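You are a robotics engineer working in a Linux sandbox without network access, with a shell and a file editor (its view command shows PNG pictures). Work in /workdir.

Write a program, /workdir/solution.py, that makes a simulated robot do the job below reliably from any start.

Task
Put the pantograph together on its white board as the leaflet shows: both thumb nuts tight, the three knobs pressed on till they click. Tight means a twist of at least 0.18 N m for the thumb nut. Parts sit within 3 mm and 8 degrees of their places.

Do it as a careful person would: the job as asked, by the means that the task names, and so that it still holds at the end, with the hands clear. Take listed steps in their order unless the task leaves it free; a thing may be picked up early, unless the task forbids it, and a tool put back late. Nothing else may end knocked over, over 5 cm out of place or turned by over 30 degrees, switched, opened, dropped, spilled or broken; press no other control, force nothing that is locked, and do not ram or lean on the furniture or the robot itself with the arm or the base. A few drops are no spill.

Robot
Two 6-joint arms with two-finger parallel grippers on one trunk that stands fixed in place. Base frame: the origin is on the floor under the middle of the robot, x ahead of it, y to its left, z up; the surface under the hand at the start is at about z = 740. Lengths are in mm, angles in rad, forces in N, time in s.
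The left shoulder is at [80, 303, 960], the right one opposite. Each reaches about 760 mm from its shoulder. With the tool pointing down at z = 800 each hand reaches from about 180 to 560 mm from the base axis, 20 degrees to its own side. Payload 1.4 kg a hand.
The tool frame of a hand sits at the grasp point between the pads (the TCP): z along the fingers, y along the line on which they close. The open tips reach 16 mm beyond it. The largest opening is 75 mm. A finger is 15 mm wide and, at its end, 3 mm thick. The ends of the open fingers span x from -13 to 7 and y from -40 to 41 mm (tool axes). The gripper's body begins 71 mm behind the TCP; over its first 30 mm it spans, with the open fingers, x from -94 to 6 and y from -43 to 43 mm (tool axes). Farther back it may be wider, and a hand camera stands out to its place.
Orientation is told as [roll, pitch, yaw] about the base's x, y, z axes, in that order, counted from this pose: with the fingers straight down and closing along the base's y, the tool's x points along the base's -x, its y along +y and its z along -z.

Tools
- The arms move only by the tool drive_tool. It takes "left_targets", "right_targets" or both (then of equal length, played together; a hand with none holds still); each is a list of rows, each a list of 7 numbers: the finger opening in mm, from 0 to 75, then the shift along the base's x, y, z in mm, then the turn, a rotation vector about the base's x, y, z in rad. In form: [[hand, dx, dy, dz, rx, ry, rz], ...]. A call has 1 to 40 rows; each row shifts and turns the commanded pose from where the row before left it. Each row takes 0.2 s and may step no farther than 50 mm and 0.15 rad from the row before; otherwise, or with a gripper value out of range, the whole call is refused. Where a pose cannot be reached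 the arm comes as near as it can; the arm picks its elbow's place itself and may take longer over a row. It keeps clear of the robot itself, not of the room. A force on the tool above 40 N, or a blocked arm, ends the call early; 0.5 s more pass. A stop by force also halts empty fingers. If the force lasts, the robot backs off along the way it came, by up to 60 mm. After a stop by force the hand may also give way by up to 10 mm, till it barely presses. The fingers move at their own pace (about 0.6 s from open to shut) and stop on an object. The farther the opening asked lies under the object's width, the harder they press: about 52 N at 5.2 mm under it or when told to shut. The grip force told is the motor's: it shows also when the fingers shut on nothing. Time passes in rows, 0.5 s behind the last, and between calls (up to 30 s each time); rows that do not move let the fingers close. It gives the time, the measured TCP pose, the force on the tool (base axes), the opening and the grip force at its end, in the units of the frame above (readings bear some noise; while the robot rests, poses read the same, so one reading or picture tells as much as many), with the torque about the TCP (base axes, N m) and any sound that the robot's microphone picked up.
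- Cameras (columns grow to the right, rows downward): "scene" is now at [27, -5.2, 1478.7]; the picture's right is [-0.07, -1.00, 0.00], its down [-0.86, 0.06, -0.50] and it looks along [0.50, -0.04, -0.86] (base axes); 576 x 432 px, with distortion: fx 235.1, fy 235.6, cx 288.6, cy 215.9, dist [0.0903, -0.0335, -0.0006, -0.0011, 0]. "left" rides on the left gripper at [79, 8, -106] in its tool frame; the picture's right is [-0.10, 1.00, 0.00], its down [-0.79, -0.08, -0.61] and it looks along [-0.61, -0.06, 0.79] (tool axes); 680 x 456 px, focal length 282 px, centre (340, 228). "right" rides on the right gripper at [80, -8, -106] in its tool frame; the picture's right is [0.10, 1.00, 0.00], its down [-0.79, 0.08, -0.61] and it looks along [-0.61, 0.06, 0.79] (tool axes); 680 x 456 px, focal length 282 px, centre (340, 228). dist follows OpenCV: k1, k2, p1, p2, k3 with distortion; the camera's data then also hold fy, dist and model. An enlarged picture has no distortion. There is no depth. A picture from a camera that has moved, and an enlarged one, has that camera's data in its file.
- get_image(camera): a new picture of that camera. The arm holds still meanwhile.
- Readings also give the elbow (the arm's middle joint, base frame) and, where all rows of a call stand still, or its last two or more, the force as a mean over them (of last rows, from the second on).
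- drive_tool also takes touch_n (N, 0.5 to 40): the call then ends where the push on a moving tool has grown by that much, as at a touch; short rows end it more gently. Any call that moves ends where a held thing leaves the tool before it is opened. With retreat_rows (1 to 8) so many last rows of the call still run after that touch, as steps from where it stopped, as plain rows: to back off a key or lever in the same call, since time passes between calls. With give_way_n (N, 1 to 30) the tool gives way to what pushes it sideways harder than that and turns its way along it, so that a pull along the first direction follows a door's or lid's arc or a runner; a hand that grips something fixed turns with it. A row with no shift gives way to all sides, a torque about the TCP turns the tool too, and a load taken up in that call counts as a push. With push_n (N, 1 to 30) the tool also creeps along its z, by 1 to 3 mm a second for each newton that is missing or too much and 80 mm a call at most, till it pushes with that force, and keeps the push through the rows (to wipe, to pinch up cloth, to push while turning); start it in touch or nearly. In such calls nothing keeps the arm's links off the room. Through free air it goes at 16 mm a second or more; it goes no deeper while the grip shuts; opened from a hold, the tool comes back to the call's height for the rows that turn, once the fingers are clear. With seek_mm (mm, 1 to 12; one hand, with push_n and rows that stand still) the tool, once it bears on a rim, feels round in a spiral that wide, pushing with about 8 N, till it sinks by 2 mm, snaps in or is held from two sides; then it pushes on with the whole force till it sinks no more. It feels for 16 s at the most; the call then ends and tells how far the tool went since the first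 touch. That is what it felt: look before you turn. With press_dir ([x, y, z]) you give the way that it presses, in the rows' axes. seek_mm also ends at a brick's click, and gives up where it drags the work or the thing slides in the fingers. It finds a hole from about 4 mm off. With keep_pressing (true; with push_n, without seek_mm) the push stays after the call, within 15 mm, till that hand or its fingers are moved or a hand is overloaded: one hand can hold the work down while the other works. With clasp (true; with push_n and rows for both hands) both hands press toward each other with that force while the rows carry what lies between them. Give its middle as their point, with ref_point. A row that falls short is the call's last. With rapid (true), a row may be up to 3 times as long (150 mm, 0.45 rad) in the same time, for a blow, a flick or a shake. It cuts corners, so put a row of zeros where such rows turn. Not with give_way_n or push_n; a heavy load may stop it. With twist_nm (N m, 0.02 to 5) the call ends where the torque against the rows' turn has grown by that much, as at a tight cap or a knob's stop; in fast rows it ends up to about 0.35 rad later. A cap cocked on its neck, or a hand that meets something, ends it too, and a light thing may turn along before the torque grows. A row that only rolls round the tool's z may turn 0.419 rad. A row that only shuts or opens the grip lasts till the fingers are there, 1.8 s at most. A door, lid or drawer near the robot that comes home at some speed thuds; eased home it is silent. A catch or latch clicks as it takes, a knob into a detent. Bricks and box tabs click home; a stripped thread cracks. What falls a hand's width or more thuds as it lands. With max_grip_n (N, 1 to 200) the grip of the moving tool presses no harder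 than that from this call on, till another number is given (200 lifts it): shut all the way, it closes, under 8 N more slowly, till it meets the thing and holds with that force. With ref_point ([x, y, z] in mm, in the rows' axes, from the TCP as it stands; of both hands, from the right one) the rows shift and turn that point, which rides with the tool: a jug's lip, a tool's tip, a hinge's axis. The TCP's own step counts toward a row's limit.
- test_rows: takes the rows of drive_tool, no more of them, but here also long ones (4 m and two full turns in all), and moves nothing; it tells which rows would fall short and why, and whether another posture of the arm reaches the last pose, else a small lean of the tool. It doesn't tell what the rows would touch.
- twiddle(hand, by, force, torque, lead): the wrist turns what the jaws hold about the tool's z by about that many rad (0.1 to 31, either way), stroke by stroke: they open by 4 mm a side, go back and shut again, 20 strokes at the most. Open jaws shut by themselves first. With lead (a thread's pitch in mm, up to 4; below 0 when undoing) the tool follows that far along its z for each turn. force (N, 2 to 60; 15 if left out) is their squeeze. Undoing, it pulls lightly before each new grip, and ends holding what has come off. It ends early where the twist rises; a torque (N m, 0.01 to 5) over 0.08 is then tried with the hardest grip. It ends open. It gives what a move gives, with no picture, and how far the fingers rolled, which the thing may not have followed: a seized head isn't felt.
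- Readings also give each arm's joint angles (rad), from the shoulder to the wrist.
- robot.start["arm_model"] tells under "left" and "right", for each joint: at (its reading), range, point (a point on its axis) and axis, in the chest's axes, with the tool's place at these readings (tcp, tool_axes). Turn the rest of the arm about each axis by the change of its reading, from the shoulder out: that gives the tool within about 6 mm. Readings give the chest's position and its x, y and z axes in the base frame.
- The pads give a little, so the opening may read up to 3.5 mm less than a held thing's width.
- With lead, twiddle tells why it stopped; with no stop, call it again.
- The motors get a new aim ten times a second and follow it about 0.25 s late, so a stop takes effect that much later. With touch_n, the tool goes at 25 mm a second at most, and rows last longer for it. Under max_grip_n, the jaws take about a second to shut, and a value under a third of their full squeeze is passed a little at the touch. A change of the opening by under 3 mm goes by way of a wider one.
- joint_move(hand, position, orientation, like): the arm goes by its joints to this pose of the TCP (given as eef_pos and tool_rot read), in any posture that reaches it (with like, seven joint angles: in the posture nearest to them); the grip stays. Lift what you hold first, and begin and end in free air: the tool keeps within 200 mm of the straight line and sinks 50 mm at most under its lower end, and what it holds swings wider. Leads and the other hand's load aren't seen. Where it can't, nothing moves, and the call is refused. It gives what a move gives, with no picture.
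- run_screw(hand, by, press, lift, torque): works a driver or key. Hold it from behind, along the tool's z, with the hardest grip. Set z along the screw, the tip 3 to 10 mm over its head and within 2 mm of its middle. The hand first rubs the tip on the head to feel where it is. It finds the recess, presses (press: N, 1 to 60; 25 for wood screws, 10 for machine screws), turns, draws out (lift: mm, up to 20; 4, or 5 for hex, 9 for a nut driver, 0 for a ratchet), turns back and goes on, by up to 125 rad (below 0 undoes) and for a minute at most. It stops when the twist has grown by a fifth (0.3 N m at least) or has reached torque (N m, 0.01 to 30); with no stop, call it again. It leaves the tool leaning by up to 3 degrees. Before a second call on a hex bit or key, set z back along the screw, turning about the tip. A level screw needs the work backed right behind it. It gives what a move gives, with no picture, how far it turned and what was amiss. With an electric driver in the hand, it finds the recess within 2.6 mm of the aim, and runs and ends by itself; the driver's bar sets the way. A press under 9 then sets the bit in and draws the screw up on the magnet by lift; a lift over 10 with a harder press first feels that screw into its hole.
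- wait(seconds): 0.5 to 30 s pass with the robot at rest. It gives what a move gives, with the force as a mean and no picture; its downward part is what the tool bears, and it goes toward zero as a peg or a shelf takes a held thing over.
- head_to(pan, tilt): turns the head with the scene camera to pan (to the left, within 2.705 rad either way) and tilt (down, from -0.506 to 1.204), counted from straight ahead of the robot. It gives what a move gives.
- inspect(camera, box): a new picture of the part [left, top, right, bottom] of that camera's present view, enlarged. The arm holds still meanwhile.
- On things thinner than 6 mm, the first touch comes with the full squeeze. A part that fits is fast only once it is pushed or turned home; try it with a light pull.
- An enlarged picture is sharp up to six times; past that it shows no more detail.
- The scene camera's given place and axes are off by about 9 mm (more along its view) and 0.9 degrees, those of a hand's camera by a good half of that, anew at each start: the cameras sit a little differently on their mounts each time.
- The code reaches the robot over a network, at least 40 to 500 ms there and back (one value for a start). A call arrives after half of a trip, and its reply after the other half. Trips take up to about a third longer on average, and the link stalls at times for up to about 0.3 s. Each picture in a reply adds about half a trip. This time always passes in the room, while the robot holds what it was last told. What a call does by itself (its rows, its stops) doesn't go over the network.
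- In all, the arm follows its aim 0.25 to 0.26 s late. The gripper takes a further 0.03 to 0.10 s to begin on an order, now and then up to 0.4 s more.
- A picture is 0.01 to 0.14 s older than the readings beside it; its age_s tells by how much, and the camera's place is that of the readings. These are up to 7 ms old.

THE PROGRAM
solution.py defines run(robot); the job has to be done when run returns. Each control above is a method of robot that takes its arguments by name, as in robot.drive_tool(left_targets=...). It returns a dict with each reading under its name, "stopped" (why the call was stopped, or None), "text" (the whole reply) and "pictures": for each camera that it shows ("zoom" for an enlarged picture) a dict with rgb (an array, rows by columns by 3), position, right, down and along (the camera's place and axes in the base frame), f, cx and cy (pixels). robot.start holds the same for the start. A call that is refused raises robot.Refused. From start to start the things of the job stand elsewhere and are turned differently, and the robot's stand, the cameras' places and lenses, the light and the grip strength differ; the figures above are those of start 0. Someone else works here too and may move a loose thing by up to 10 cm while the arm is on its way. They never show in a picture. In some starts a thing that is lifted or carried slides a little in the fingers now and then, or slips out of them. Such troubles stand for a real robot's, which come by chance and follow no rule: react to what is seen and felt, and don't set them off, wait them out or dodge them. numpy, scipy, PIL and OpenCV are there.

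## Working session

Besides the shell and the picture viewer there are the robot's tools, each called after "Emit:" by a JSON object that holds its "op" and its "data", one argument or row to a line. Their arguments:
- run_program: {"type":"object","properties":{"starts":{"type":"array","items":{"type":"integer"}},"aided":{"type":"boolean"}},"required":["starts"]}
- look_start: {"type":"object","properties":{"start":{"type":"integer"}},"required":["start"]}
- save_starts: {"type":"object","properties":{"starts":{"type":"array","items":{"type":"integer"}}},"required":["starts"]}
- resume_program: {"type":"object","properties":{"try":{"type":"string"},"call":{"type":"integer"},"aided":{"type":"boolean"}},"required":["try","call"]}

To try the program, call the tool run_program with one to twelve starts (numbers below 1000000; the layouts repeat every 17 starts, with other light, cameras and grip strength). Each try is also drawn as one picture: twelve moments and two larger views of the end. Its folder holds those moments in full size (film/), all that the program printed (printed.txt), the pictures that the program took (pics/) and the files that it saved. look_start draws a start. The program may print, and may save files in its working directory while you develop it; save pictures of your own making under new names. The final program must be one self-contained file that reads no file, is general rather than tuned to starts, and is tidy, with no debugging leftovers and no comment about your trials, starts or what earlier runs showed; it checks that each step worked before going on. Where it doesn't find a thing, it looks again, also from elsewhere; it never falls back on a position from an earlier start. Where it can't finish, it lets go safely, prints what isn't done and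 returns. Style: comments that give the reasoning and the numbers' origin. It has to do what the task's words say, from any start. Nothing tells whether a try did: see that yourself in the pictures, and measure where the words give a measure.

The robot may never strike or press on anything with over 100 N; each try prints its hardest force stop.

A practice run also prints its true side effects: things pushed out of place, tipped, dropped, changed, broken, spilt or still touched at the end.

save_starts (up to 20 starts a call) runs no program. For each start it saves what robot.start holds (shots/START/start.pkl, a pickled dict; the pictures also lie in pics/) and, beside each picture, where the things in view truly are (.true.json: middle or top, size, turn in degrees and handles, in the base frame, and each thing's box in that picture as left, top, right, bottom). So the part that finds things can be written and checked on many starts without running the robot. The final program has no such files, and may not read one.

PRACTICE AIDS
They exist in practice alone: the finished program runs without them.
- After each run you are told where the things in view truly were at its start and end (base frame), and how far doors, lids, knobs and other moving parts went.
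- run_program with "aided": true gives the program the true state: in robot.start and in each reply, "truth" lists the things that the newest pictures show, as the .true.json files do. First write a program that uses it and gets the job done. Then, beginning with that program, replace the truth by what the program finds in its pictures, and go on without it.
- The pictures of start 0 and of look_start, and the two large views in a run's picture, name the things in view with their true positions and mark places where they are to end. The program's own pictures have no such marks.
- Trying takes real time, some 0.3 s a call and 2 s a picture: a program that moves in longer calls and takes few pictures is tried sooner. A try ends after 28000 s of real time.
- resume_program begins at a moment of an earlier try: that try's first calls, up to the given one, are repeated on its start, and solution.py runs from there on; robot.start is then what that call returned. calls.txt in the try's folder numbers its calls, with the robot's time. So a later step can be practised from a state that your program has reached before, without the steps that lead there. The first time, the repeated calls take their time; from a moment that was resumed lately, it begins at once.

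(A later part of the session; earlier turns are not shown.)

```bash
cd /workdir/dev; cat p4_vision.py p6_hand.py
```

```text
# ---------------------------------------------------------------------------------------------
# Fitting shapes to pictures
# ---------------------------------------------------------------------------------------------

class Picture:
    """A picture without distortion, with the pose of its camera (x right, y down, z ahead)."""

    def __init__(self, data, camera):
        self.rgb, self.f, self.camera = data["rgb"], data["f"], camera
        self.centre = np.array([data["cx"], data["cy"]]) - 0.5      # pixels' middles are whole numbers
        self.size = np.array(self.rgb.shape[1::-1])

    def placed(self, camera):
        """The same picture with its camera given in another frame."""
        other = copy.copy(self)
        other.camera = camera
        return other

    def project(self, points):
        """Pixels and depths of points."""
        local = (points - self.camera[:3, 3]) @ self.camera[:3, :3]
        return local[..., :2] / np.maximum(local[..., 2:], 1) * self.f + self.centre, local[..., 2]

    def holds(self, points, margin=4):
        pixels, depth = self.project(points)
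        return (depth > 20) & (pixels > margin).all(-1) & (pixels < self.size - 1 - margin).all(-1)

    def on_plane(self, pixels, z):
        """Where the rays through these pixels reach the height z."""
        rays = np.c_[(pixels - self.centre) / self.f, np.ones(len(pixels))] @ self.camera[:3, :3].T
        return self.camera[:3, 3] + rays * ((z - self.camera[2, 3]) / rays[:, 2:])

    def blurred(self, sigma):
        return cv2.GaussianBlur(self.rgb.astype(np.float32), (0, 0), sigma)


def told_camera(data):
    """The pose of a camera in the base frame, as the robot tells it."""
    return pose(data["position"], from_axes(data["right"], data["down"], data["along"]))


def sample(image, pixels):
    return cv2.remap(image, pixels.astype(np.float32), None, cv2.INTER_LINEAR, borderMode=cv2.BORDER_REPLICATE)


def hidden(points, eye, bodies):
    """Which points cannot be seen from eye for the bodies, given as (solids, pose) pairs."""
    covered = np.zeros(len(points), bool)
    for solids, T in bodies:
        back = inv(T)
        local, local_eye = apply(back, points), apply(back, eye)
        for solid in solids:
            if solid.hides:
                covered |= solid.covers(local, local_eye)
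    return covered


class Edges:
    """The outline of a body that one picture should show."""

    def __init__(self, picture, solids, T, others):
        self.picture = picture
        eye = picture.camera[:3, 3]
        local_eye = apply(inv(T), eye)
        drawn = [solid for solid in solids if solid.colour]
        outlines = [solid.outline(local_eye) for solid in drawn]
        points, normals = (np.vstack(column) for column in zip(*outlines))
        colours = np.repeat([solid.colour for solid in drawn], [len(o[0]) for o in outlines])
        keep = picture.holds(apply(T, points))
        points, normals, colours = points[keep], normals[keep], colours[keep]
        world, outward = apply(T, points), normals @ T[:3, :3].T
        ahead = unit(eye - world)
        # An edge counts if no other piece of the body hides it, no other body comes within 2 px
        # of it, and nothing of the same colour lies behind it.
        margin = outward * (0.3 + 2 * picture.project(world)[1] / picture.f)[:, None]
        beside = np.vstack([world + margin + 2.5 * ahead, world - margin + 2.5 * ahead])
        lost = hidden(world + 0.1 * outward + 0.6 * ahead, eye, [(solids, T)])
        lost |= hidden(beside, eye, others).reshape(2, -1).any(0)
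        for colour in set(colours) - {"any", "hole"}:
            alike = [([solid for solid in body if solid.colour == colour], at) for body, at in [(solids, T), *others]]
            lost[colours == colour] |= hidden((world + 0.5 * outward - 100 * ahead)[colours == colour], eye, alike)
        self.points, self.normals = points[~lost], normals[~lost]
        self.steps = np.array([STEP[colour] for colour in colours[~lost]], np.float32)

    def linear(self, T):
        """Pixels, their outward directions, and how far a twist of T moves them that way."""
        world, normals = apply(T, self.points), self.normals @ T[:3, :3].T
        pixels, depth = self.picture.project(world)
        line = (normals @ self.picture.camera[:3, :3])[:, :2]
        gain = normals * (self.picture.f / np.maximum(depth * norm(line, axis=1), 1))[:, None]
        return pixels, unit(line), np.c_[gain, np.cross(world - T[:3, 3], gain)]

    @staticmethod
    def contrast(inside, outside, steps):
        step = np.log((inside + 12) / (outside + 12))       # 12 grey levels keep dark noise down
        return np.where(steps.any(-1), (step * steps).sum(-1), 0.5 * norm(step, axis=-1))

    def rate(self, T, twists, reach):
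        """For each twist of T, how well the colours reach px to both sides of the outline agree."""
        some = slice(None, None, len(self.points) // 120 + 1)
        outward = self.linear(T)[1][some] * reach
        turns = Rotation.from_rotvec(twists[:, 3:]).as_matrix() @ T[:3, :3]
        world = self.points[some] @ turns.transpose(0, 2, 1) + (T[:3, 3] + twists[:, :3])[:, None]
        pixels = self.picture.project(world)[0]
        image = self.picture.blurred(min(reach / 2, 3))
        contrast = self.contrast(sample(image, pixels - outward), sample(image, pixels + outward), self.steps[some])
        return np.tanh(contrast / 0.35).clip(-0.2, 1).mean(1) * len(self.points)

    def search(self, T, reach):
        """For each point the offset (px) of the best edge within reach, its worth (0 to 1), its row of gains."""
        pixels, outward, gains = self.linear(T)
        s = np.arange(-int(reach) - 3, int(reach) + 4)
        lines = pixels[:, None] + outward[:, None] * s[None, :, None]
        along = (outward[:, ::-1] * [1.5, -1.5])[:, None]
        image = self.picture.blurred(0.7)
        profile = sum(sample(image, lines + k * along) for k in (-1, 0, 1)) / 3
        slope = norm(profile[:, 2:] - profile[:, :-2], axis=2)
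        before, here, after = slope[:, :-2], slope[:, 1:-1], slope[:, 2:]
        contrast = self.contrast(profile[:, :-4], profile[:, 4:], self.steps[:, None])
        worth = np.tanh(np.maximum(contrast - 0.03, 0) / 0.15) * (here >= before) * (here > after)
        offset = s[2:-2] + 0.5 * (before - after) / np.minimum(before - 2 * here + after, -1e-6)
        best = (worth * np.exp(-0.5 * (s[2:-2] / reach) ** 2)).argmax(1)
        rows = np.arange(len(best))
        return offset[rows, best] * (worth[rows, best] > 0), worth[rows, best], gains


class Fit:
    """The pose T of a body, fitted to pictures.

    guess is trusted as far as spread says: standard deviations of a twist, or a matrix whose
    columns are such twists. others are the bodies that may hide it. support is the share of its
    visible outline on which an edge was found, count the number of points of that outline, and
    doubt the standard deviations that remain.
    """

    def __init__(self, pictures, solids, guess, spread, others=()):
        self.spread = np.diag(spread) if np.ndim(spread) == 1 else spread
        self.T, self.guess, self.support, self.count = guess, guess, 0.0, 0
        self.doubt = norm(self.spread, axis=1)
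        self.x = np.zeros(self.spread.shape[1])             # the answer in units of the spread
        for stage in (self.roughly, self.finely, self.finely):
            edges = [Edges(picture, solids, self.T, others) for picture in pictures]
            self.edges = [e for e in edges if len(e.points)]
            if sum(len(e.points) for e in self.edges) < 12:
                self.support = 0.0
                break
            stage()

    @property
    def evidence(self):
        """Edges found less edges missed. Unlike support, this does not favour a pose that hides much."""
        return self.count * (2 * self.support - 1)

    def take(self, x):
        self.x, self.T = x, moved(self.guess, self.spread @ x)

    def roughly(self):
        """Draw poses at random, ever closer round the best ones, till they agree to a pixel or two."""
        random = np.random.default_rng(0)
        gains = np.vstack([e.linear(self.guess)[2] for e in self.edges]) @ self.spread
        best, scatter = np.zeros((1, len(self.x))), np.eye(len(self.x)) * 1.2
        for _ in range(7):
            blur = np.sqrt(((gains @ scatter) ** 2).sum(1).mean())
            if blur < 1.2:
                break
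            draws = best[random.integers(len(best), size=500)] + random.normal(size=(500, len(self.x))) @ scatter.T
            draws = np.vstack([best, draws])
            reach = np.clip(blur / 3, 1.5, 20)
            score = sum(e.rate(self.guess, draws @ self.spread.T, reach) for e in self.edges) / len(gains)
            best = draws[np.argsort(0.002 * (draws ** 2).sum(1) - score)[:14]]
            scatter = np.linalg.cholesky(0.5 * np.cov(best.T) + 0.04 * scatter @ scatter.T)
        self.take(best[0])

    def finely(self):
        """Robust least squares on the nearest edges."""
        for reach in (5, 2.5) if self.count == 0 else (2.5,):
            offset, worth, gains = (np.concatenate(c) for c in zip(*(e.search(self.T, reach) for e in self.edges)))
            # The shapes are true to about 0.1 mm, an edge is found to about 0.3 px.
            noise = np.hypot(0.3, 0.1 * norm(gains[:, :3], axis=1))
            A, step = gains @ self.spread, np.zeros(len(self.x))
            for width in (reach / 2, reach / 4, 0, 0):
                miss = (offset - A @ step) / np.maximum(width, noise)
                weight = worth / (1 + miss ** 2) / (2 * noise) ** 2     # neighbours err alike: count one in four
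                normal = A.T @ (A * weight[:, None]) + np.eye(len(step))
                step = np.linalg.solve(normal, A.T @ (weight * offset) - self.x)
            self.take(self.x + step)
        self.found = (worth > 0.15) & (abs(offset - A @ step) < 2.5 * noise)
        self.support, self.count = self.found.mean(), len(offset)
        self.covariance = self.spread @ inv(normal) @ self.spread.T
        self.doubt = np.sqrt(np.diag(self.covariance))


def spread_about(T, frame, deviations):
    """The spread of T if it shifts along and turns about the axes of another frame."""
    axes = frame[:3, :3]
    lever = np.cross(axes.T, T[:3, 3] - frame[:3, 3]).T
    return np.block([[axes, lever], [np.zeros((3, 3)), axes]]) * deviations


def best_of(fits):
    return max(fits, key=attrgetter("support"))


def attitudes(thing):
    """The ways up in which a fallen thing may come to rest. A bar falls flat, maybe with one end on something."""
    if "bar" in thing.kind:
        return [rot([0, 0, yaw_of(thing.T)]) @ rot([0, pitch, 0]) for pitch in (0, -0.12, 0.12, -0.25, 0.25)]
    yaws = [rot([0, 0, yaw]) for yaw in np.radians(np.arange(0, 360, 30))]
    if "foot" in thing.kind:    # it lies on a side of its cube, or on an edge and the tip of its pin
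        return yaws[:3] + [R @ rot([0, tilt, 0]) for R in yaws for tilt in (np.pi / 2, 1.85)]
    return [np.eye(3), DOWN] + [R @ rot([0, np.pi / 2, 0]) for R in yaws]


def fit_fallen(pictures, thing, depth, others):
    """Fit a thing that lies any way up on the line on which it was spotted, whose height is sure to depth.

    A knob looks much the same however it is tilted. So a thing is taken to rest on the ground,
    unless it fits clearly better when it is free to lean on something.
    """
    def fit(T, size, free):
        angle = min(0.22, 10 / thing.points[:, 0].max())
        spread = spread_about(T, pose(apply(T, thing.middle)), [4, 4, depth, *[angle if free else 0.01] * 2, angle])
        along = thing.spotted * free * (15 if "bar" in thing.kind else 6)
        return Fit(pictures, thing.solids, T, size * np.c_[spread, np.r_[along, 0, 0, 0]], others)

    def best(free):
        rough = sorted((fit(T, 1, free) for T in guesses), key=attrgetter("evidence"))
        return max((fit(found.T, 0.35, free) for found in rough[-4:]), key=attrgetter("evidence"))

    def lowest(T):
        return apply(T, thing.points)[:, 2].min()

    grounds = {ground_at(thing.centre * scale) for scale in (0.9, 1.1)}        # near the board's edge there are two
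    guesses = [pose(thing.centre - R @ thing.middle, R) for R in attitudes(thing)]
    guesses = [pose(thing.spotted / thing.spotted[2] * (z - lowest(T))) @ T for T in guesses for z in grounds]
    resting = best(free=False)
    leaning = best(free=True) if resting.support < 0.85 else resting
    leans = leaning.evidence > resting.evidence + 0.2 * resting.count and lowest(leaning.T) > min(grounds) - 4
    return leaning if leans else resting


# ---------------------------------------------------------------------------------------------
# A hand with its camera
# ---------------------------------------------------------------------------------------------

SAFE = 82.0             # 10 mm above the tallest thing, the lead holder in its bar
BACK = 105.0            # farther back than this the leaflet may be in the way
FRONT = 250.0           # nearer than this to the robot's axis its own body may be


def tool_at(p, yaw=0.0, lean=0.0):
    """A tool pose that closes level; it leans about that line, the fingers pointing outward."""
    return pose(p, rot([0, 0, yaw]) @ rot([0, -lean, 0]) @ DOWN)


def around(low, high, heights=(TABLE, 60)):
    """The corners of a region."""
    return np.array([(x, y, z) for x in (low[0], high[0]) for y in (low[1], high[1]) for z in heights], float)


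def enlarge(robot, name, view, points):
    """A new picture of the part of a camera's view in which the points lie."""
    pixels = view.project(points)[0]
    half = view.size / 2 * np.clip((np.ptp(pixels, axis=0) / view.size).max(), 1 / 6, 1)
    middle = np.clip((pixels.min(0) + pixels.max(0)) / 2, half, view.size - half)
    reply = robot.inspect(camera=name, box=np.r_[middle - half, middle + half].round().astype(int).tolist())
    return Picture(reply["pictures"]["zoom"], view.camera)


class Hand(Arm):
    def __init__(self, robot, side, things):
        super().__init__(robot, side)
        self.things, self.parked = things, False
        self.outward = 1 if side == "left" else -1
        self.mount = self.told_mount = inv(self.chain.forward(self.q)[0]) @ told_camera(robot.start["pictures"][side])

    def bearing(self, p):
        """The direction from the shoulder to p."""
        way = p[:2] - apply(self.base, self.chain.points[0])[:2]
        return np.arctan2(way[1], way[0])

    def bodies(self, but=None):
        """All that may hide something from this hand's camera."""
        if self.held:
            self.held.T = self.T @ self.in_hand
        bodies = [(thing.solids, thing.T) for thing in self.things if thing is not but] + [(PLATE, self.base)]
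        return bodies + gripper(self.T, self.width) + [(BOARD, np.eye(4))] * (but is not BOARD)

    # Looking

    def view(self):
        """A picture of the hand's camera, taken anew if the arm has swayed since its last reading."""
        for _ in range(4):
            data = self.robot.get_image(camera=self.side)["pictures"][self.side]
            if norm(gap(self.chain.forward(self.q)[0] @ self.told_mount, told_camera(data))[:3]) < 1.5:
                break
            self.drive([self.aim] * 3)
        return Picture(data, self.T @ self.mount)

    def close_up(self, view, thing, T, margin):
        """The view, and an enlarged one of the thing at the pose T."""
        low, high = thing.points.min(0) - margin, thing.points.max(0) + margin
        if "bar" in thing.kind:     # only the piece before the fingers is near enough to tell more
            middle = apply(inv(T) @ self.T, [20, 0, PINCH])[0]
            low[0], high[0] = middle - 35, middle + 35
        return [view, enlarge(self.robot, self.side, view, apply(T, around(low, high, (low[2], high[2]))))]

    def fix(self, view):
        """Correct the arm and the view by the board in it."""
        doubt = np.repeat([4, 0.012], 3) * (1 + 4 / (1 + len(self.sightings) / 2))
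        fit = Fit([view], BOARD, np.eye(4), spread_about(np.eye(4), view.camera, doubt), self.bodies(BOARD))
        if fit.support > 0.6 and fit.count > 60:
            seen = inv(fit.T) @ view.camera @ inv(self.mount)
            carry = spread_about(seen, np.eye(4), np.ones(6))
            self.learn(seen, carry @ fit.covariance @ carry.T + np.diag(np.repeat([0.15, 0.001], 3) ** 2))
            view.camera = self.T @ self.mount

    def find_mount(self, views):
        """Where the camera sits on the hand, from the open fingers in its pictures."""
        fingers = finger(-1, self.width / 2) + finger(1, self.width / 2)
        spread = spread_about(np.eye(4), self.mount, [4, 4, 6, 0.005, 0.005, 0.005])
        fits = [Fit([view.placed(self.mount)], fingers, np.eye(4), spread) for view in views]
        best = sorted(fits, key=attrgetter("support"))[-3:]
        return inv(moved(np.eye(4), np.median([gap(np.eye(4), fit.T) for fit in best], 0))) @ self.mount

    def calibrate(self, base):
        """Look at the board from poses that between them bend every joint both ways."""
        self.told_base, self.sightings, views = base, [], []
        self.set_errors(self.errors)
        for x, y, z, roll, lean in [(0, 60, 150, 0, 0.2), (-30, 80, 110, -1.4, 0), (-20, 110, 110, 1.4, 0),
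                                    (20, 0, 110, 0.9, 0.45), (40, -50, 110, 0, 0.5), (-20, -20, 110, -0.9, 0.45)]:
            p = np.array([x, y * self.outward, z])
            self.travel(self.lenient(tool_at(p, self.bearing(p) + roll * self.outward, lean), 0.25))
            views.append(self.view())
            self.fix(views[-1])
        if len(self.sightings) < 4:
            raise Trouble(f"the {self.side} hand's camera does not find the board")
        mount = self.find_mount(views)
        change, self.mount = self.mount @ inv(mount), mount
        self.sightings = [(q, T @ change, blur) for q, T, blur in self.sightings]
        self.refit(4)

    # Travelling

    def aloft(self, T):
        """T, raised till the gripper and what it holds pass over everything."""
        points = HULL if not self.held else np.vstack([HULL, apply(self.in_hand, self.held.points)])
        return raised(T, max(0, SAFE - apply(T, points)[:, 2].min()))

    def doorway(self, p):
        """The point clear of the leaflet and of the robot's body from which the arm goes straight to p."""
        p = p - max(p[0] - BACK, 0) * np.array([1, np.tan(self.bearing(p)), 0])
        return np.r_[max(p[0], self.base[0, 3] + FRONT), p[1:]]

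    def way_to(self, goal):
        """Joint angles that lead up, across and down to goal, starting and ending each leg gently."""
        self.forget_place()
        start, q0, q1 = self.T, self.q, self.joints_for(goal)
        up, over = self.aloft(start)[:3, 3], self.aloft(goal)[:3, 3]
        corners = np.array([up, self.doorway(up), self.doorway(over), over] if norm(over - up) > 40 else [up, over])
        marks = np.r_[0, np.cumsum(norm(np.diff(corners, axis=0), axis=1))]

        def shares(rows):
            return (1 - np.cos(np.linspace(0, np.pi, int(rows) + 2)[1:])) / 2

        poses = [raised(start, s * (up[2] - start[2, 3])) for s in shares((up[2] - start[2, 3]) / 20)]
        for s in shares(max(marks[-1] / 28, abs(q1 - q0).max() / 0.09)):
            p = [np.interp(s * marks[-1], marks, column) for column in corners.T]
            poses.append(self.aloft(pose(p, self.model(q0 + s * (q1 - q0))[0][:3, :3])))
        poses += [raised(goal, (1 - s) * (over[2] - goal[2, 3])) for s in shares((over[2] - goal[2, 3]) / 15)]
        return [self.joints_for(self.lenient(T)) for T in poses]

    def travel(self, goal):
        self.parked = False
        self.settle(self.way_to(goal))

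    def park(self):
        """Go beside the shoulder, out of the head camera's view and of the other arm's way."""
        if not self.parked:
            self.parked = self.drive(self.way_to(self.told_base @ tool_at([220, 540 * self.outward, 930], self.outward)))
```

```bash
cd /workdir/dev; cat p5_arm.py
```

```text
# ---------------------------------------------------------------------------------------------
# An arm
# ---------------------------------------------------------------------------------------------

PINCH = 10.0                            # things are held this far beyond the TCP, 6 from the tips
JOINTS = [0, 1, 3, 4, 5, 6]             # the readings list a seventh joint that these arms lack
STIFFNESS = np.array([80, 80, 80, 10, 10, 10.0])        # N m per rad: the told torque over the lag
LAG = np.array([4, 4, 5, 5, 5, 6]) / 1000               # rad by which friction holds a joint back,
DRAG = np.array([0, 1.3, 0.5, 0, 0, 0]) / 1000          # and more for each N m that it bears
QUIVER = np.array([20, 36, -30, 22, 20, 22]) / 1000     # rad that surely break a joint loose
# How far the readings may be off: the joints' zeros (rad), their give under the arm's weight
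# (rad per N m), the fingers on the wrist (mm, rad), and the base as seen from the board (mm).
ERROR_SIZES = np.r_[0.02, 0.025, 0.025, 0.06, 0.06, 0.06, 0, 0.001, 0.001, 0.006, 0.006, 0,
                    [1.5] * 3, [0.008] * 3, 15, 15, 4]
USUAL_GIVE = np.array([0, 1.3, 0.8, 11, 11, 0]) / 1000
PLAY = np.array([2, 1, 1, 2, 2.5, 2.5]) / 1000          # rad of a joint that no model foretells


class Chain:
    """The kinematics of an arm as the robot tells them, in the base frame."""

    def __init__(self, start, side):
        model = start["arm_model"][side]
        chest = pose(start["chest position"], from_axes(*start["chest axes"]))
        self.at, self.limits, points, axes = (np.array(model[key])[JOINTS] for key in ("at", "range", "point", "axis"))
        self.points, self.axes = apply(chest, points), unit(axes) @ chest[:3, :3].T
        self.tool = chest @ pose(model["tcp"], from_axes(*model["tool_axes"]))
        self.upper, self.fore = np.diff(self.points[1:4], axis=0)
        self.bend = angle_about(self.axes[2], self.upper, self.fore)
        self.limits[2, 0] = self.at[2] - self.bend + 0.3        # a straighter arm does not come to rest

    def forward(self, q):
        """The tool's pose, its Jacobian, and the torques of the arm's weight (guessed masses)."""
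        T, points, axes = np.eye(4), np.zeros((6, 3)), np.zeros((6, 3))
        for i, (point, axis) in enumerate(zip(self.points, self.axes)):
            points[i], axes[i] = apply(T, point), T[:3, :3] @ axis
            R = rot(axis * (q[i] - self.at[i]))
            T = T @ pose(point - R @ point, R)
        T = T @ self.tool
        centres = np.vstack([(points[:-1] + points[1:]) / 2, apply(T, [-35, 0, -100])])
        levers = np.triu([[0, 1.3, 1.0, 0.45, 0.4, 0.7]] * 6)[..., None] * (centres - points[:, None])
        load = dot(axes, np.cross(levers.sum(1), [0, 0, -9.81e-3]))
        return T, np.vstack([np.cross(axes, T[:3, 3] - points).T, axes.T]), load

    def inverse(self, T):
        """The joint angles for one pose or an array of them.

        The first joint swings a plane in which the next three bend, and the last two axes cross
        in it. Beyond the reach the elbow comes out straight, which is outside its limits.
        """
        p, (up, pitch, _, _, side, roll) = self.points, self.axes
        move = T @ inv(self.tool)
        R = move[..., :3, :3]
        wrist = p[5] + roll * dot(roll, p[4] - p[5])
        goal = R @ wrist + move[..., :3, 3] - p[0]
        swing = angle_about(up, wrist - p[0], goal)
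        goal, new_roll, rolled_side = (turn(up, -swing, v) for v in (goal, R @ roll, R @ side))
        new_side = unit(np.cross(pitch, new_roll)) * np.sign(dot(side, np.cross(pitch, roll)))
        nod = angle_about(pitch, side, new_side)
        span = goal + p[0] - turn(pitch, nod, wrist - p[3]) - p[1]
        a, b = norm(self.upper), norm(self.fore)
        elbow = np.arccos(np.clip((dot(span, span) - a * a - b * b) / (2 * a * b), -1, 1)) - self.bend
        shoulder = angle_about(pitch, self.upper + turn(pitch, elbow, self.fore), span)
        return self.at + np.stack([swing, shoulder, elbow, nod - shoulder - elbow,
                                   angle_about(new_side, turn(pitch, nod, roll), new_roll),
                                   angle_about(new_roll, new_side, rolled_side)], -1)

    def margin(self, q):
        """How far the joints are from their nearest limit."""
        return np.minimum(q - self.limits[:, 0], self.limits[:, 1] - q).min(-1)

    def clip(self, q):
        return q.clip(self.limits[:, 0] + 0.005, self.limits[:, 1] - 0.005)

    def room(self, q, rise=0):
        """How much nearer the robot would let the gripper come to its own body, here and up to rise higher."""
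        points = apply(self.forward(q)[0], SKIN)
        plate = norm(points - points.clip(PLATE[0].points.min(0) - [0, 0, rise], PLATE[0].points.max(0)), axis=1)
        pedestal = norm(points - np.minimum(self.points[0], points + [np.inf, np.inf, 0]), axis=1) - 39
        return min(plate.min(), pedestal.min(), norm(points - self.points[1], axis=1).min() - 44) - 11


class Arm:
    """An arm that learns from sightings where its fingers truly are, and brings them to a pose."""

    def __init__(self, robot, side):
        self.robot, self.side, self.chain = robot, side, Chain(robot.start, side)
        self.sightings, self.opening, self.clicks = [], 75.0, 0
        self.held, self.in_hand = None, None                         # a thing, and its pose in the tool's frame
        self.told_base = pose([-400, 0, TABLE - TABLE_HEIGHT])       # any frame on the table does till the board is found
        self.set_errors(np.zeros(len(ERROR_SIZES)))
        self.read(robot.start)
        self.aim = self.q

    # The model of the errors

    def set_errors(self, errors):
        self.errors = errors
        self.forget_place()
        self.zeros, give, shift, twist, stand = np.split(errors * ERROR_SIZES, [6, 12, 15, 18])
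        self.give, self.tip, self.base = give + USUAL_GIVE, pose(shift, rot(twist)), pose(stand) @ self.told_base

    def forget_place(self):
        """Drop the corrections (of the joints, of the position) that hold only where they were seen."""
        self.local, self.drift = np.zeros(6), np.zeros(3)

    def model(self, q):
        """The true pose at the readings q, and its derivatives by the errors (the Jacobian first)."""
        load = self.chain.forward(q + self.zeros)[2]
        T, jacobian, _ = self.chain.forward(q + self.zeros + self.give * load + self.local)
        T = pose(self.drift) @ self.base @ T @ self.tip
        jacobian = np.kron(np.eye(2), self.base[:3, :3]) @ jacobian
        return T, np.c_[jacobian, jacobian * load, np.kron(np.eye(2), T[:3, :3]), np.eye(6, 3)]

    def refit(self, rounds):
        """Least squares of the errors on all sightings; once there are enough, odd ones count less."""
        self.forget_place()
        for _ in range(rounds):
            normal, pull = np.eye(len(self.errors)), -self.errors
            for q, T, blur in self.sightings:
                expected, slopes = self.model(q)
                play = slopes[:, :6] * PLAY
                miss, weight, A = gap(expected, T), inv(blur + play @ play.T), slopes * ERROR_SIZES
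                if len(self.sightings) > 6:
                    weight = weight / (1 + miss @ weight @ miss / 25)
                normal, pull = normal + A.T @ weight @ A, pull + A.T @ weight @ miss
            self.set_errors(self.errors + np.linalg.solve(normal, pull))

    def learn(self, seen, covariance):
        """Take in that the fingers are now seen at this pose."""
        self.sightings.append((self.q, seen, covariance))
        self.refit(3 if len(self.sightings) < 6 else 1)
        # What the model still misses here is put down to the joints, till the arm travels on.
        expected, slopes = self.model(self.q)
        play = slopes[:, :6] * 2 * PLAY
        self.local = 2 * PLAY * (play.T @ np.linalg.solve(covariance + play @ play.T, gap(expected, seen)))

    def roughly(self, T):
        """The readings for one true pose or an array of them, but for the give."""
        return self.chain.inverse(inv(pose(self.drift) @ self.base) @ T @ inv(self.tip)) - self.zeros

    def margin(self, T):
        return self.chain.margin(self.roughly(T))

    def lenient(self, T, margin=0.02):
        """T, leaning outward by as little as it takes to reach it."""
        axis = rot([0, 0, self.bearing(T[:3, 3])]) @ [0, -1, 0]
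        options = np.array([pose(T[:3, 3], rot(axis * lean) @ T[:3, :3]) for lean in np.arange(0, 0.9, 0.015)])
        return options[np.minimum(self.margin(options), margin).argmax()]

    def joints_for(self, T):
        """The readings for a true pose, which is moved ahead if it lies too near the robot's body."""
        q = self.roughly(T)
        while self.chain.room(q) < 6:
            T = pose([3, 0, 0]) @ T
            q = self.roughly(T)
        if self.chain.margin(q) < -0.08:
            raise Trouble(f"the {self.side} arm cannot reach {T[:3, 3].round()}")
        for _ in range(2):
            now, slopes = self.model(q)
            q = q + np.linalg.solve(slopes[:, :6], gap(now, T))
        return self.chain.clip(q)

    # Readings

    def reading(self, name):
        return np.array(self.reply[f"{self.side}_{name}"])

    @property
    def T(self):
        return self.model(self.q)[0]

    @property
    def width(self):
        return float(self.reading("width"))

    def read(self, reply):
        """Take in a reply. The joint angles are worked out from the pose, which is read more finely."""
        self.reply = reply
        R = Rotation.from_euler("xyz", self.reading("tool_rot")).as_matrix() @ DOWN
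        self.q = self.chain.inverse(pose(self.reading("eef_pos"), R))
        self.clicks += any(sound in str(reply.get("heard")) for sound in ("click", "snap"))

    # Long moves

    def send(self, steps, **options):
        rows = [[float(self.opening), *map(float, step)] for step in steps]
        self.read(self.robot.drive_tool(**{f"{self.side}_targets": rows}, **options))

    def drive(self, aims, **options):
        """Send the joints through these aims, one a row. Returns whether nothing stopped them."""
        commands, steps = [self.chain.forward(q)[0] for q in [self.aim, *aims]], []
        for step in map(gap, commands, commands[1:]):
            pieces = int(max(norm(step[:3]) / 49, norm(step[3:]) / 0.148)) + 1      # a row's limits
            steps += [step / pieces] * pieces
        for first in range(0, len(steps), 40):
            self.send(steps[first:first + 40], **options)
            stopped = self.reply["stopped"] or "out of reach" in self.reply["text"]
            if stopped:
                break
        self.aim = self.q if stopped else aims[-1]
        if self.held and (self.width < 2 or "left the tool" in str(stopped)):
            kind, self.held = self.held.kind, None
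            raise Trouble(f"the {kind} has slipped out of the fingers")
        return not stopped

    def settle(self, way):
        """Follow the way through free air and come to rest at its end.

        Friction stops the joints millimetres short. A quiver that dies away leaves each near the
        middle of its dead band, and what then remains is taken to be an offset of the command.
        """
        q = way[-1]
        for _ in range(4):
            if not self.drive([*way, *(self.chain.clip(q + QUIVER * (-1) ** k * (1 - k / 13)) for k in range(14))]):
                raise Trouble(self.reply["stopped"] or f"the {self.side} arm came too near the robot's body")
            way, miss = [], gap(self.T, self.model(q)[0])
            self.trim()
            if norm(miss[:3] * [1, 1, 0.5]) < 3:
                break

    def trim(self):
        """Put most of what the joints miss of their aim down to an offset of the command."""
        self.aim = self.aim + 0.6 * (self.q - self.aim)

    def shift(self, q):
        """A short move through free air."""
        rows = int(norm(gap(self.T, self.model(q)[0]) * [1, 1, 1, 200, 200, 200]) / 15) + 2
        self.settle(np.linspace(self.aim, q, rows)[1:])

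    @property
    def lag(self):
        return LAG + DRAG * abs(self.chain.forward(self.q)[2])

    def rise(self, height):
        """Go straight up. The aims lead by the joints' lags, or friction would bend the way."""
        aims = np.array([self.joints_for(self.lenient(raised(self.T, z), 0))
                         for z in np.linspace(0, height, int(height / 5) + 2)])
        self.drive(self.chain.clip(aims + self.lag * np.tanh((aims[-1] - aims[0]) / height / 0.001)))

    def relax(self):
        """Stop pressing on whatever the hand touches."""
        self.drive(np.linspace(self.aim, self.q, 4)[1:])

    def grip(self, opening):
        """Move the fingers; a row of nothing else lasts till they are there."""
        self.opening = opening
        self.send(np.zeros((2, 6)))

    def bearing_down(self, q, force):
        """What to add to the aims so that the soft joints press straight down, and not sideways."""
        T, slopes = self.model(q)
        down = np.array([0, 0, -force / 1000])
        return np.r_[down, np.cross(PINCH * T[:3, 2], down)] @ slopes[:, :6] / STIFFNESS

    # Fine moves. The elbow and the first joint move in jerks of some millimetres, so they are left
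    # to stick. The shoulder goes up and down, and the wrist, with its short lever, does the aiming.

    @property
    def focus(self):
        """The point that is aimed, in the tool's frame: the bottom of what it holds."""
        return self.in_hand[:3, 3] if self.held else np.array([0, 0, PINCH])

    def off(self, goal):
        return apply(self.T, self.focus) - apply(goal, self.focus)

    def hover(self, q, goal, height=0.0):
        """The joint angles near q from which the shoulder alone swings the hand down by height to goal."""
        q, fine = q.copy(), [1, 3, 4, 5]
        for _ in range(2):
            T, slopes = self.model(q)
            rates = slopes[:3, fine] + np.cross(slopes[3:, fine].T, T[:3, :3] @ self.focus).T
            miss = np.r_[apply(goal, self.focus) - apply(T, self.focus), gap(T, goal)[5]]
            q[fine] += np.linalg.solve(np.vstack([rates, slopes[5, fine]]), miss)
        q[1] += height / rates[2, 0]
        return self.chain.clip(q)

    def above(self, goal, height):
        """The joint angles above goal, with the elbow as it will be there."""
        for ahead in range(0, 20, 3):
            q = self.hover(self.joints_for(goal), pose([ahead, 0, height]) @ goal)
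            if self.chain.room(q) > 6:
                break
        return q

    def nudge(self, q):
        """One step to q. A joint that is on its way keeps its lag, so one that sticks is pulled ever harder."""
        way = np.sign(q - self.q) * (abs(q - self.q) > 0.0015)
        ahead = way * np.clip(way * (self.aim - self.q), 0.8 * self.lag, self.lag + 0.012)
        aim = self.chain.clip(np.where(way, q + ahead, self.aim))
        return self.drive(np.linspace(self.aim, aim, int(abs(q - self.q).max() / 0.008) + 2)[1:])

    def align(self, goal):
        """Aim the wrist so that the shoulder's swing leads to goal; returns by how many rad it was off."""
        misses = []
        for _ in range(4):
            need = (self.hover(self.q, goal) - self.q) * [0, 0, 0, 1, 1, 1]
            misses.append(abs(need).max())
            if misses[-1] < 0.0025:                         # half a millimetre
                break
            self.nudge(self.q + need)
        say('  align',np.array(misses)*1e3)
        return misses[0]

    def steer(self, goal, height, stride=3.5, through=None):
        """Go down or up to that height over goal, or till something is touched; returns the height reached.

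        Down to the height through, if given, the wrist stays aimed at that point of the way.
        """
        now = self.off(goal)[2]
        down, stalls = np.sign(now - height), 0
        while down * (now - height) > 0.7 and stalls < 3:
            left = abs(now - height)
            then = now - down * np.clip(left - 4, np.clip(left, 1.5, 3), stride)
            mark = through if through is not None and now > through - 1 else then
            free = self.nudge(self.hover(self.q, raised(goal, mark), then - mark))
            before, now = now, self.off(goal)[2]
            say('    st',self.off(goal),(self.aim-self.q)*1e3,round(self.lag[1]*1e3))
            stalls = stalls + 1 if down * (before - now) < 0.4 else 0
            # A shoulder that lags 0.01 rad more than friction explains presses with 2 or 3 N.
            if not free or (stalls and down * (self.aim - self.q)[1] > self.lag[1] + 0.01):
                break
        return now
```

```bash
cd /workdir/dev; cat p7_scene.py p8_plan.py
```

```text
# ---------------------------------------------------------------------------------------------
# Finding things with the head camera
# ---------------------------------------------------------------------------------------------

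YAWS = np.radians(np.arange(-90, 90, 3))
# The materials' log(R / G) and log(B / G), less those of the white board.
TINTS = {"table": (-0.24, -0.09), "blue": (-0.46, 0.48), "red": (0.92, -0.07), "wood": (0.3, -0.39),
         "brass": (0.24, -0.82), "grey": (0, 0.06)}
# How many there are of each kind, its tint, and half its size from above. What could pass for a
# piece of another thing comes after that thing.
KIT = {"long bar": (2, "wood", (136, 11)), "short bar": (2, "wood", (75, 11)), "holder block": (1, "wood", (24, 24)),
       "pivot foot": (2, "red", (13, 13)), "threaded foot": (2, "blue", (13, 13)), "pivot knob": (2, "red", (11, 11)),
       "thumb nut": (2, "brass", (13, 13)), "anchor knob": (1, "grey", (14, 14)), "ring weight": (1, "grey", (13, 13)),
       "lead holder": (1, "grey", (30, 7))}


class TopView:
    """Pictures redrawn as one seen from above, true for what lies at the height z."""

    def __init__(self, pictures, z, low, high, cell):
        xs, ys = (np.arange(a, b, cell) for a, b in zip(low, high))
        self.cell, self.places = cell, np.stack(np.meshgrid(xs, ys, [z], indexing="ij"), -1)[:, :, 0]
        self.eye = pictures[0].camera[:3, 3]
        self.seen, self.colour = np.zeros(self.places.shape[:2], bool), np.zeros(self.places.shape, np.float32)
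        for picture in pictures:
            held = picture.holds(self.places, 1)
            self.colour[held] = np.log(sample(picture.blurred(0.8), picture.project(self.places)[0]) + 12)[held]
            self.seen |= held

    def at_height(self, points, z):
        """Where the lines of sight through the points reach the height z."""
        return self.eye + (points - self.eye) * (z - self.eye[2]) / (points[..., 2:] - self.eye[2])

    def within(self, points):
        """The cells within the convex outline of the points."""
        cells = (self.at_height(points, self.places[0, 0, 2]) - self.places[0, 0]) / self.cell
        outline = cv2.convexHull(np.int32(cells[:, 1::-1].round()))
        return cv2.fillConvexPoly(np.zeros(self.seen.shape, np.uint8), outline, 1) > 0

    def rectangles(self, feature, half, yaws, border, least):
        """Poses at which the feature fills a rectangle and not its border, best first."""
        reach = int((norm(half) + border) / self.cell) + 1
        offsets = np.stack(np.meshgrid(*[np.arange(-reach, reach + 1) * self.cell] * 2, indexing="ij"), -1)
        scores = []
        for yaw in yaws:
            outside = (abs(offsets @ rot([0, 0, yaw])[:2, :2]) - half).max(-1)
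            inner, rim = outside < 0, (outside >= 0) & (outside < border)
            scores.append(cv2.filter2D(np.float32(feature * self.seen), -1, inner / inner.sum() - rim / rim.sum(),
                                       borderType=cv2.BORDER_CONSTANT))
        score, best = np.max(scores, 0), np.argmax(scores, 0)
        while score.max() > least:
            at = np.unravel_index(score.argmax(), score.shape)
            T = upright(self.places[at], yaws[best[at]])
            yield T
            score[self.within(apply(T, around(-np.add(half, border), np.add(half, border), [0])))] = 0


class Head:
    """The scene camera, once it has found the board."""

    def __init__(self, robot):
        self.robot = robot
        for pan, tilt in [(0, 1.05), (0.3, 0.95), (-0.3, 0.95), (0, 1.2)]:
            robot.head_to(pan=pan, tilt=tilt)
            if self.find_board():
                return
        raise Trouble("the board is not to be seen")

    def find_board(self):
        data = self.robot.get_image(camera="scene")["pictures"]["scene"]
        told = told_camera(data)
        view = Picture(data, raised(told, TABLE - TABLE_HEIGHT))
        low, high = (100, -480), (800, 480)                 # where the arms can work
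        top = TopView([enlarge(self.robot, "scene", view, around(low, high))], 0, low, high, 5)
        pale = top.colour.min(-1)
        pale = np.clip(pale - np.median(pale[top.seen]), 0, 1)
        for guess in islice(top.rectangles(pale, (135, 195), YAWS, 25, 0), 3):
            close = enlarge(self.robot, "scene", view, apply(guess, around((-165, -225), (165, 225))))
            fit = best_of(Fit([close], BOARD, guess @ upright([0, 0, 0], yaw), [6, 6, 10, 0.015, 0.015, 0.03])
                          for yaw in (0, np.pi))
            if fit.support > 0.7:
                self.view = view.placed(inv(fit.T) @ view.camera)
                self.base = inv(upright([*guess[:2, 3], TABLE_HEIGHT - TABLE], yaw_of(fit.T)))
                return True
        return False

    def find_leaflet(self):
        """The leaflet stands behind the board, where a hand could brush it."""
        picture = enlarge(self.robot, "scene", self.view, around((135, -340), (400, 340), (TABLE, 270)))
        guesses = [upright([x, y, TABLE], yaw) for x in (180, 225) for y in range(-125, 126, 50) for yaw in (-0.1, 0.1)]
        return Thing("leaflet", best_of(Fit([picture], SHEET, T, [20, 20, 0, 0, 0, 0.08]) for T in guesses).T)

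    def survey(self, things, earlier=None):
        return Survey(self.robot, "scene", self.view, things, [(PLATE, self.base)], earlier)


class Survey:
    """Enlarged pictures, all by one camera, of what the hands reach round the board.

    Things are found in them as patches of the right tint to which the right shape fits.
    """
    LOW, HIGH = (-240, -560), (340, 560)

    def __init__(self, robot, name, view, things, own_bodies, earlier=None):
        self.things, self.fixed = things, [*own_bodies, (BOARD[1:], np.eye(4))]
        self.pictures = [enlarge(robot, name, view, around((x, y), (x + 310, y + 400)))
                         for x in (-240, 30) for y in (-560, -200, 160)]
        top = self.top = TopView(self.pictures, 0, self.LOW, self.HIGH, 2)
        board = top.within(around((-138, -198), (138, 198), (TABLE, 0))) & top.seen
        if not board.any():
            raise Trouble(f"the {name} camera does not see the board, by which it judges colours")
        colour = top.colour - np.percentile(top.colour[board], 70, axis=0)
        tint = colour[..., ::2] - colour[..., 1:2]
        nearest = norm(tint[:, :, None] - np.array(list(TINTS.values())), axis=-1).argmin(-1)
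        self.masks = {name: (nearest == i) & top.seen for i, name in enumerate(TINTS)}
        # The board is grey too, so on it a grey thing has to be darker than the 40 mm round it.
        self.masks["grey"] &= ~board | (cv2.morphologyEx(colour[..., 1], cv2.MORPH_BLACKHAT, np.ones((21, 21))) > 0.2)
        self.table = top.within(top.places[board | (cv2.blur(np.float32(self.masks["table"]), (7, 7)) > 0.55)])
        change = top.colour - (earlier or self).top.colour
        self.changed = norm(change - cv2.blur(change, (41, 41)), axis=-1) > 0.2     # the blur takes the exposure out

    def others(self, thing):
        return self.fixed + [(other.solids, other.T) for other in self.things if other is not thing]

    def showing(self, thing):
        pictures = sorted(self.pictures, key=lambda p: (not p.holds(thing.centre, 45), -p.f * p.holds(thing.centre)))
        return pictures if "bar" in thing.kind else pictures[:1]

    def fit(self, thing, guess, spread):
        return Fit(self.showing(thing), thing.solids, guess, spread, self.others(thing))

    def confirms(self, thing):
        """Whether the thing is still where it is thought to be."""
        fit = self.fit(thing, thing.T, [1.5, 1.5, 0.5, 0.01, 0.01, 0.01])
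        if fit.support<.62: say('   confirm',thing.kind,round(fit.support,2),fit.count,gap(thing.T,fit.T)[:3])
        return fit.support > 0.55 and norm(gap(thing.T, fit.T)[:3]) < 5

    def fit_standing(self, thing):
        grounds, yaws, turn = [ground_at(thing.centre)], [0], 0
        if thing.turns == 2:
            grounds, yaws, turn = [RAILS] + grounds, [yaw_of(thing.T)], 0.02
        elif thing.turns == 4:
            yaws, turn = [-0.52, 0, 0.52], 0.25
        places = [(*self.top.at_height(thing.centre, z + thing.middle[2])[:2], z) for z in grounds]
        return best_of(self.fit(thing, upright(p, yaw), [4, 4, 0.5, 0, 0, turn]) for p in places for yaw in yaws)

    def candidates(self, kind, fallen):
        """The unknown things that look like one of this kind, the likeliest first."""
        _, tint, half = KIT[kind]
        unknown = self.table.copy()
        for solids, T in self.others(None):
            for solid in solids:
                unknown &= ~self.top.within(apply(T, solid.points))
        mask, rated = self.masks[tint] & unknown, []
        spots = self.top.rectangles(mask * (1 + self.changed), half, YAWS if half[0] > half[1] else [0], 8, 0.25)
        for spot in islice(spots, 14 if fallen else 9):
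            thing = Thing(kind, spot)
            centre = self.top.at_height(spot[:3, 3], ground_at(spot[:3, 3]) + 10)
            thing.T = pose(centre - thing.centre) @ spot
            if fallen and kind != "holder block":
                thing.spotted = unit(centre - self.top.eye)
                fit = fit_fallen(self.showing(thing), thing, 1, self.others(thing))
            else:
                fit = self.fit_standing(thing)
            # The long edges of a bar fit a longer one too; so the tint also has to fill the shape.
            area = self.top.within(apply(fit.T, thing.solids[0].points)) & unknown
            fill = mask[area].sum() / max(area.sum(), 1)
            news = (mask & self.changed)[self.top.within(apply(spot, around(np.negative(half), half, [0])))].mean()
            if fit.support > 0.55 and fill > (0.85 if "bar" in kind else 0.25):
                thing.T = fit.T
                rated.append((fit.evidence * fill + 100 * news, thing))
            elif news > 0.4 and thing.spotted is not None:      # shiny steel fits poorly from afar
                rated.append((100 * news, thing))
            thing.dbg=(round(float(fit.support),2),round(float(fill),2),round(float(news),2),round(fit.evidence),*thing.centre.round().astype(int).tolist(),round(float(tilt_of(thing.T)),2))
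        say('   cand',kind,[t.dbg for s,t in sorted(rated,key=itemgetter(0),reverse=True)][:3])
        return [thing for _, thing in sorted(rated, key=itemgetter(0), reverse=True)]

    def missing(self, kind):
        return KIT[kind][0] - sum(thing.kind == kind for thing in self.things)

    def complete(self, fallen):
        """Add to the things those of the kit that are missing from them."""
        for kind in KIT:
            blocks = [thing for thing in self.things if thing.kind == "holder block"]
            if kind == "lead holder" and self.missing(kind) and blocks:
                holder = Thing(kind, raised(blocks[0].T, 6))
                if self.confirms(holder):
                    self.things.append(holder)
            while self.missing(kind) and (found := self.candidates(kind, fallen)):
                self.things.append(found[0])


# ---------------------------------------------------------------------------------------------
# Choosing hands and grasps
# ---------------------------------------------------------------------------------------------

# For each kind: its width where it is held, and the height of the fingertips above its bottom.
HOLD = {"pivot foot": (8, 24), "threaded foot": (8, 24), "long bar": (20, 1), "short bar": (20, 1),
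        "thumb nut": (27, 3.5), "pivot knob": (20, 7), "anchor knob": (27, 7), "lead holder": (16, 42),
        "ring weight": (26, 1.5)}
GAPE = 16.0             # the fingers open this much wider than the thing
EASY_LEAN = 0.22        # the wrist is then right above the fingertips, and a push does not bend it
LEANS = EASY_LEAN + 0.04 * np.arange(-84, 73)           # all the way round, for things that have fallen over
DETOUR = 1.2            # the cost of setting a thing down on the way, in the units of Planner.costs


def gripper_points(width):
    """Points a few mm apart on the fingers, the palm and (4 mm off it) the camera, in the tool's frame."""
    points = [(x, side * (width / 2 + t), z) for z in np.arange(16, -60, -4.0) for side in (-1, 1)
              for x in np.linspace(min(6, 20.5 - z), -6 - 0.87 * (16 - z), 4 + int(16 - z) // 8)
              for t in (0, np.interp(-z, [-16, 18, 63], [2, 9, 30]))]
    points += [(x, y, -48 if x < -60 else -59) for x in np.linspace(-96, 9, 14) for y in np.linspace(-56, 56, 15)]
    points += [(x, y, z) for x, z in [(65, -112), (78, -102), (92, -92), (102, -104), (111, -117)]
               for y in range(-25, 26, 10)]
    return np.array(points)


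def grasps(thing):
    """Poses of the tool in the thing's frame, as an array [lean, yaw, turn in which it looks the same]."""
    yaws = np.radians(np.arange(0, 90, 10)) if thing.turns == 4 else [0]
    # A long bar is held just behind its middle hole, which the camera then sees.
    shift = {"long bar": 26, "short bar": -8}.get(thing.kind, 0)
    slants = np.minimum(abs(LEANS), 1.8)
    heights = HOLD[thing.kind][1] + 6 * np.cos(slants) + (8 if "foot" in thing.kind else 5) * np.sin(slants)
    poses = [[tool_at([shift, 0, z], yaw, lean) @ pose([1, 0, -PINCH]) for yaw in yaws] for lean, z in zip(LEANS, heights)]
    turns = [upright([0, 0, 0], 2 * np.pi * k / thing.turns) for k in range(thing.turns)]
    return np.array(turns) @ np.array(poses)[:, :, None]


def slant_of(tools):
    """How far tool poses are from the easy lean."""
    return abs(np.arcsin(tools[..., 2, 0].clip(-1, 1)) + EASY_LEAN)


def stops_for(thing, target):
    """Places on the board where a thing may be set down, to be taken with another grasp or hand."""
    if "bar" in thing.kind:     # through the middle; an upper bar lies across the lower ones there
        z = LOWER_TOP if target[2, 3] > FOOT_TOP else 0
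        return [upright([6 - 0.77 * s, 0.64 * s, z], yaw_of(target)) for s in (0, 13, 26)]
    ways_up = [] if thing.kind == "lead holder" else [np.eye(3)]
    if tilt_of(thing.T) > 0.5:
        ways_up += [rot([0, 0, k * np.pi / 2]) @ rot([0, np.pi / 2, 0]) for k in range(4)]
    return [thing.resting(pose([x, y, 0] - R @ thing.middle, R), 0)
            for x in (-105, 6, 105) for y in (-160, -80, 0, 80, 160) for R in ways_up]


class Planner:
    """Rates the grasps of one thing among the others."""
    CELL, CORNER, CELLS = 2.0, np.array([-500, -800]), (550, 800)
    TIGHT = {2: np.inf, 4: 1.2, 7: 0.5, 11: 0.25}           # the cost of coming nearer than so many mm

    def __init__(self, thing, things, gape=GAPE):
        self.thing, self.grasps = thing, grasps(thing)
        # Beyond these leans the gripper would meet the very thing that it holds.
        low, high = {2: (-0.45, 0.9), 4: (-1.0, 1.8)}.get(thing.turns, (-np.inf, np.inf))
        self.possible = ((LEANS > low) & (LEANS < high))[:, None, None]
        self.points = gripper_points(HOLD[thing.kind][0] + gape)
        self.others = [(other.solids, other.T) for other in things if other is not thing]
        # All moves near things are straight up or down, so a map of heights tells what is free.
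        heights = np.full(self.CELLS, TABLE, np.float32)
        pieces = [apply(T, solid.points) for solids, T in self.others + [(BOARD, np.eye(4))] for solid in solids]
        for points in sorted(pieces, key=lambda points: points[:, 2].max()):
            cv2.fillConvexPoly(heights, cv2.convexHull(np.int32(self.cells(points))[::-1].T.copy()), points[:, 2].max())
        self.widened = {r: cv2.dilate(heights, cv2.getStructuringElement(cv2.MORPH_ELLIPSE, (r | 1, r | 1)))
                        for r in self.TIGHT}

    def cells(self, points):
        cells = ((points[..., :2] - self.CORNER) / self.CELL).round().astype(int).clip(0, np.array(self.CELLS) - 1)
        return cells[..., 0], cells[..., 1]

    def crowding(self, points):
        """The cost of the nearest approach of each set of points to the other things."""
        cells = self.cells(points)
        return sum(np.where((points[..., 2] < self.widened[r][cells] - 1).any(-1), cost, 0)
                   for r, cost in self.TIGHT.items())

    def gripper_crowding(self, tools):
        return self.crowding(self.points @ tools[:, :3, :3].transpose(0, 2, 1) + tools[:, None, :3, 3])

    def costs(self, hand, T):
        """For each grasp, how awkward it is for the hand with the thing at T."""
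        tools = T @ self.grasps
        able = self.possible & (tools[..., 2, 2] < -0.45) & (abs(tools[..., 2, 1]) < 0.35)
        costs, tools = np.full(able.shape, np.inf), tools[able]
        q = hand.roughly(tools)
        reached = (np.minimum(hand.chain.margin(q), hand.margin(raised(tools, 45))) > 0.02) & (abs(q[:, 5]) < 1.9)
        able[able], tools, q = reached, tools[reached], q[reached]
        # A stretched elbow is shaky, and the calibration holds best with the wrist near its middle.
        cost = 2.5 * np.maximum(1 - q[:, 2], 0) + 0.1 * q[:, 5] ** 2 + 0.5 * (q[:, 4] - np.pi / 2) ** 2
        cost += 0.5 * slant_of(tools) + 3 * abs(tools[:, 2, 1]) + self.gripper_crowding(tools)
        cost += 1.5 * hidden((tools @ hand.mount)[:, :3, 3], apply(T, self.thing.middle) + [0, 0, 5], self.others)
        near_body = (tools[:, 0] @ np.c_[SKIN, np.ones(len(SKIN))].T).min(1) - hand.base[0, 3] < FRONT
        for i in np.flatnonzero(near_body & (cost < np.inf)):
            room = min(hand.chain.room(q[i]), hand.chain.room(q[i], 45) + 8)
            cost[i] += max(15 / room - 0.3, 0) if room > 7 else np.inf
        costs[able] = cost
        return costs

    def plan(self, hands, target, failed):
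        """The next carry on the best way to target: hand, grasp to take the thing with, grasp to leave it with, where.

        failed lists the hands and tool poses with which it went wrong before; the more often, the dearer they are.
        """
        def costs(T):
            return np.array([self.costs(hand, T) for hand in hands])

        starts = costs(self.thing.T)
        turns = (self.thing.T @ self.grasps)[..., :3, :3]
        for hand, cost in zip(hands, starts):
            cost += 0.3 * sum(norm(turns - T[:3, :3], axis=(-2, -1)) < 0.5 for other, T in failed if other is hand) ** 2
        # At a great lean the camera looks along the board and can't tell how far away the pins are.
        slant = slant_of(target @ self.grasps)
        options = [(costs(target) + 0.5 * slant + 6 * np.maximum(slant - 0.25, 0), target, 0)]
        onward = options[0][0].min(-1)
        if not (starts.min(-1) + onward).min() < starts.min() + onward.min() + DETOUR:
            stops = [(costs(stop), stop) for stop in stops_for(self.thing, target)
                     if self.crowding(apply(stop, self.thing.points)) == 0]
            # A small thing may be left tilted by some steps of LEANS: a foot tips over only beyond 0.48 rad.
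            tilts = [0] if "bar" in self.thing.kind else range(-8, 9, 2)
            for _ in range(3):
                options[1:] = [(np.roll(cost, -k, 1) + 0.13 * abs(k) + DETOUR + (cost.min(-1) + onward).min(), stop, k)
                               for cost, stop in stops for k in tilts]
                onward = np.min([option[0].min(-1) for option in options], 0)
        total = starts.min(-1) + onward
        if total.min() == np.inf:
            return None
        hand, lean, yaw = best = np.unravel_index(total.argmin(), total.shape)
        ends, place, k = min(options, key=lambda option: option[0][best].min())
        self.dbg=round(float(total.min()),1),round(float(LEANS[lean]),2),k
        return (hands[hand], self.grasps[lean, yaw, starts[best].argmin()],
                self.grasps[(lean + k) % len(LEANS), yaw, ends[best].argmin()], place)
```

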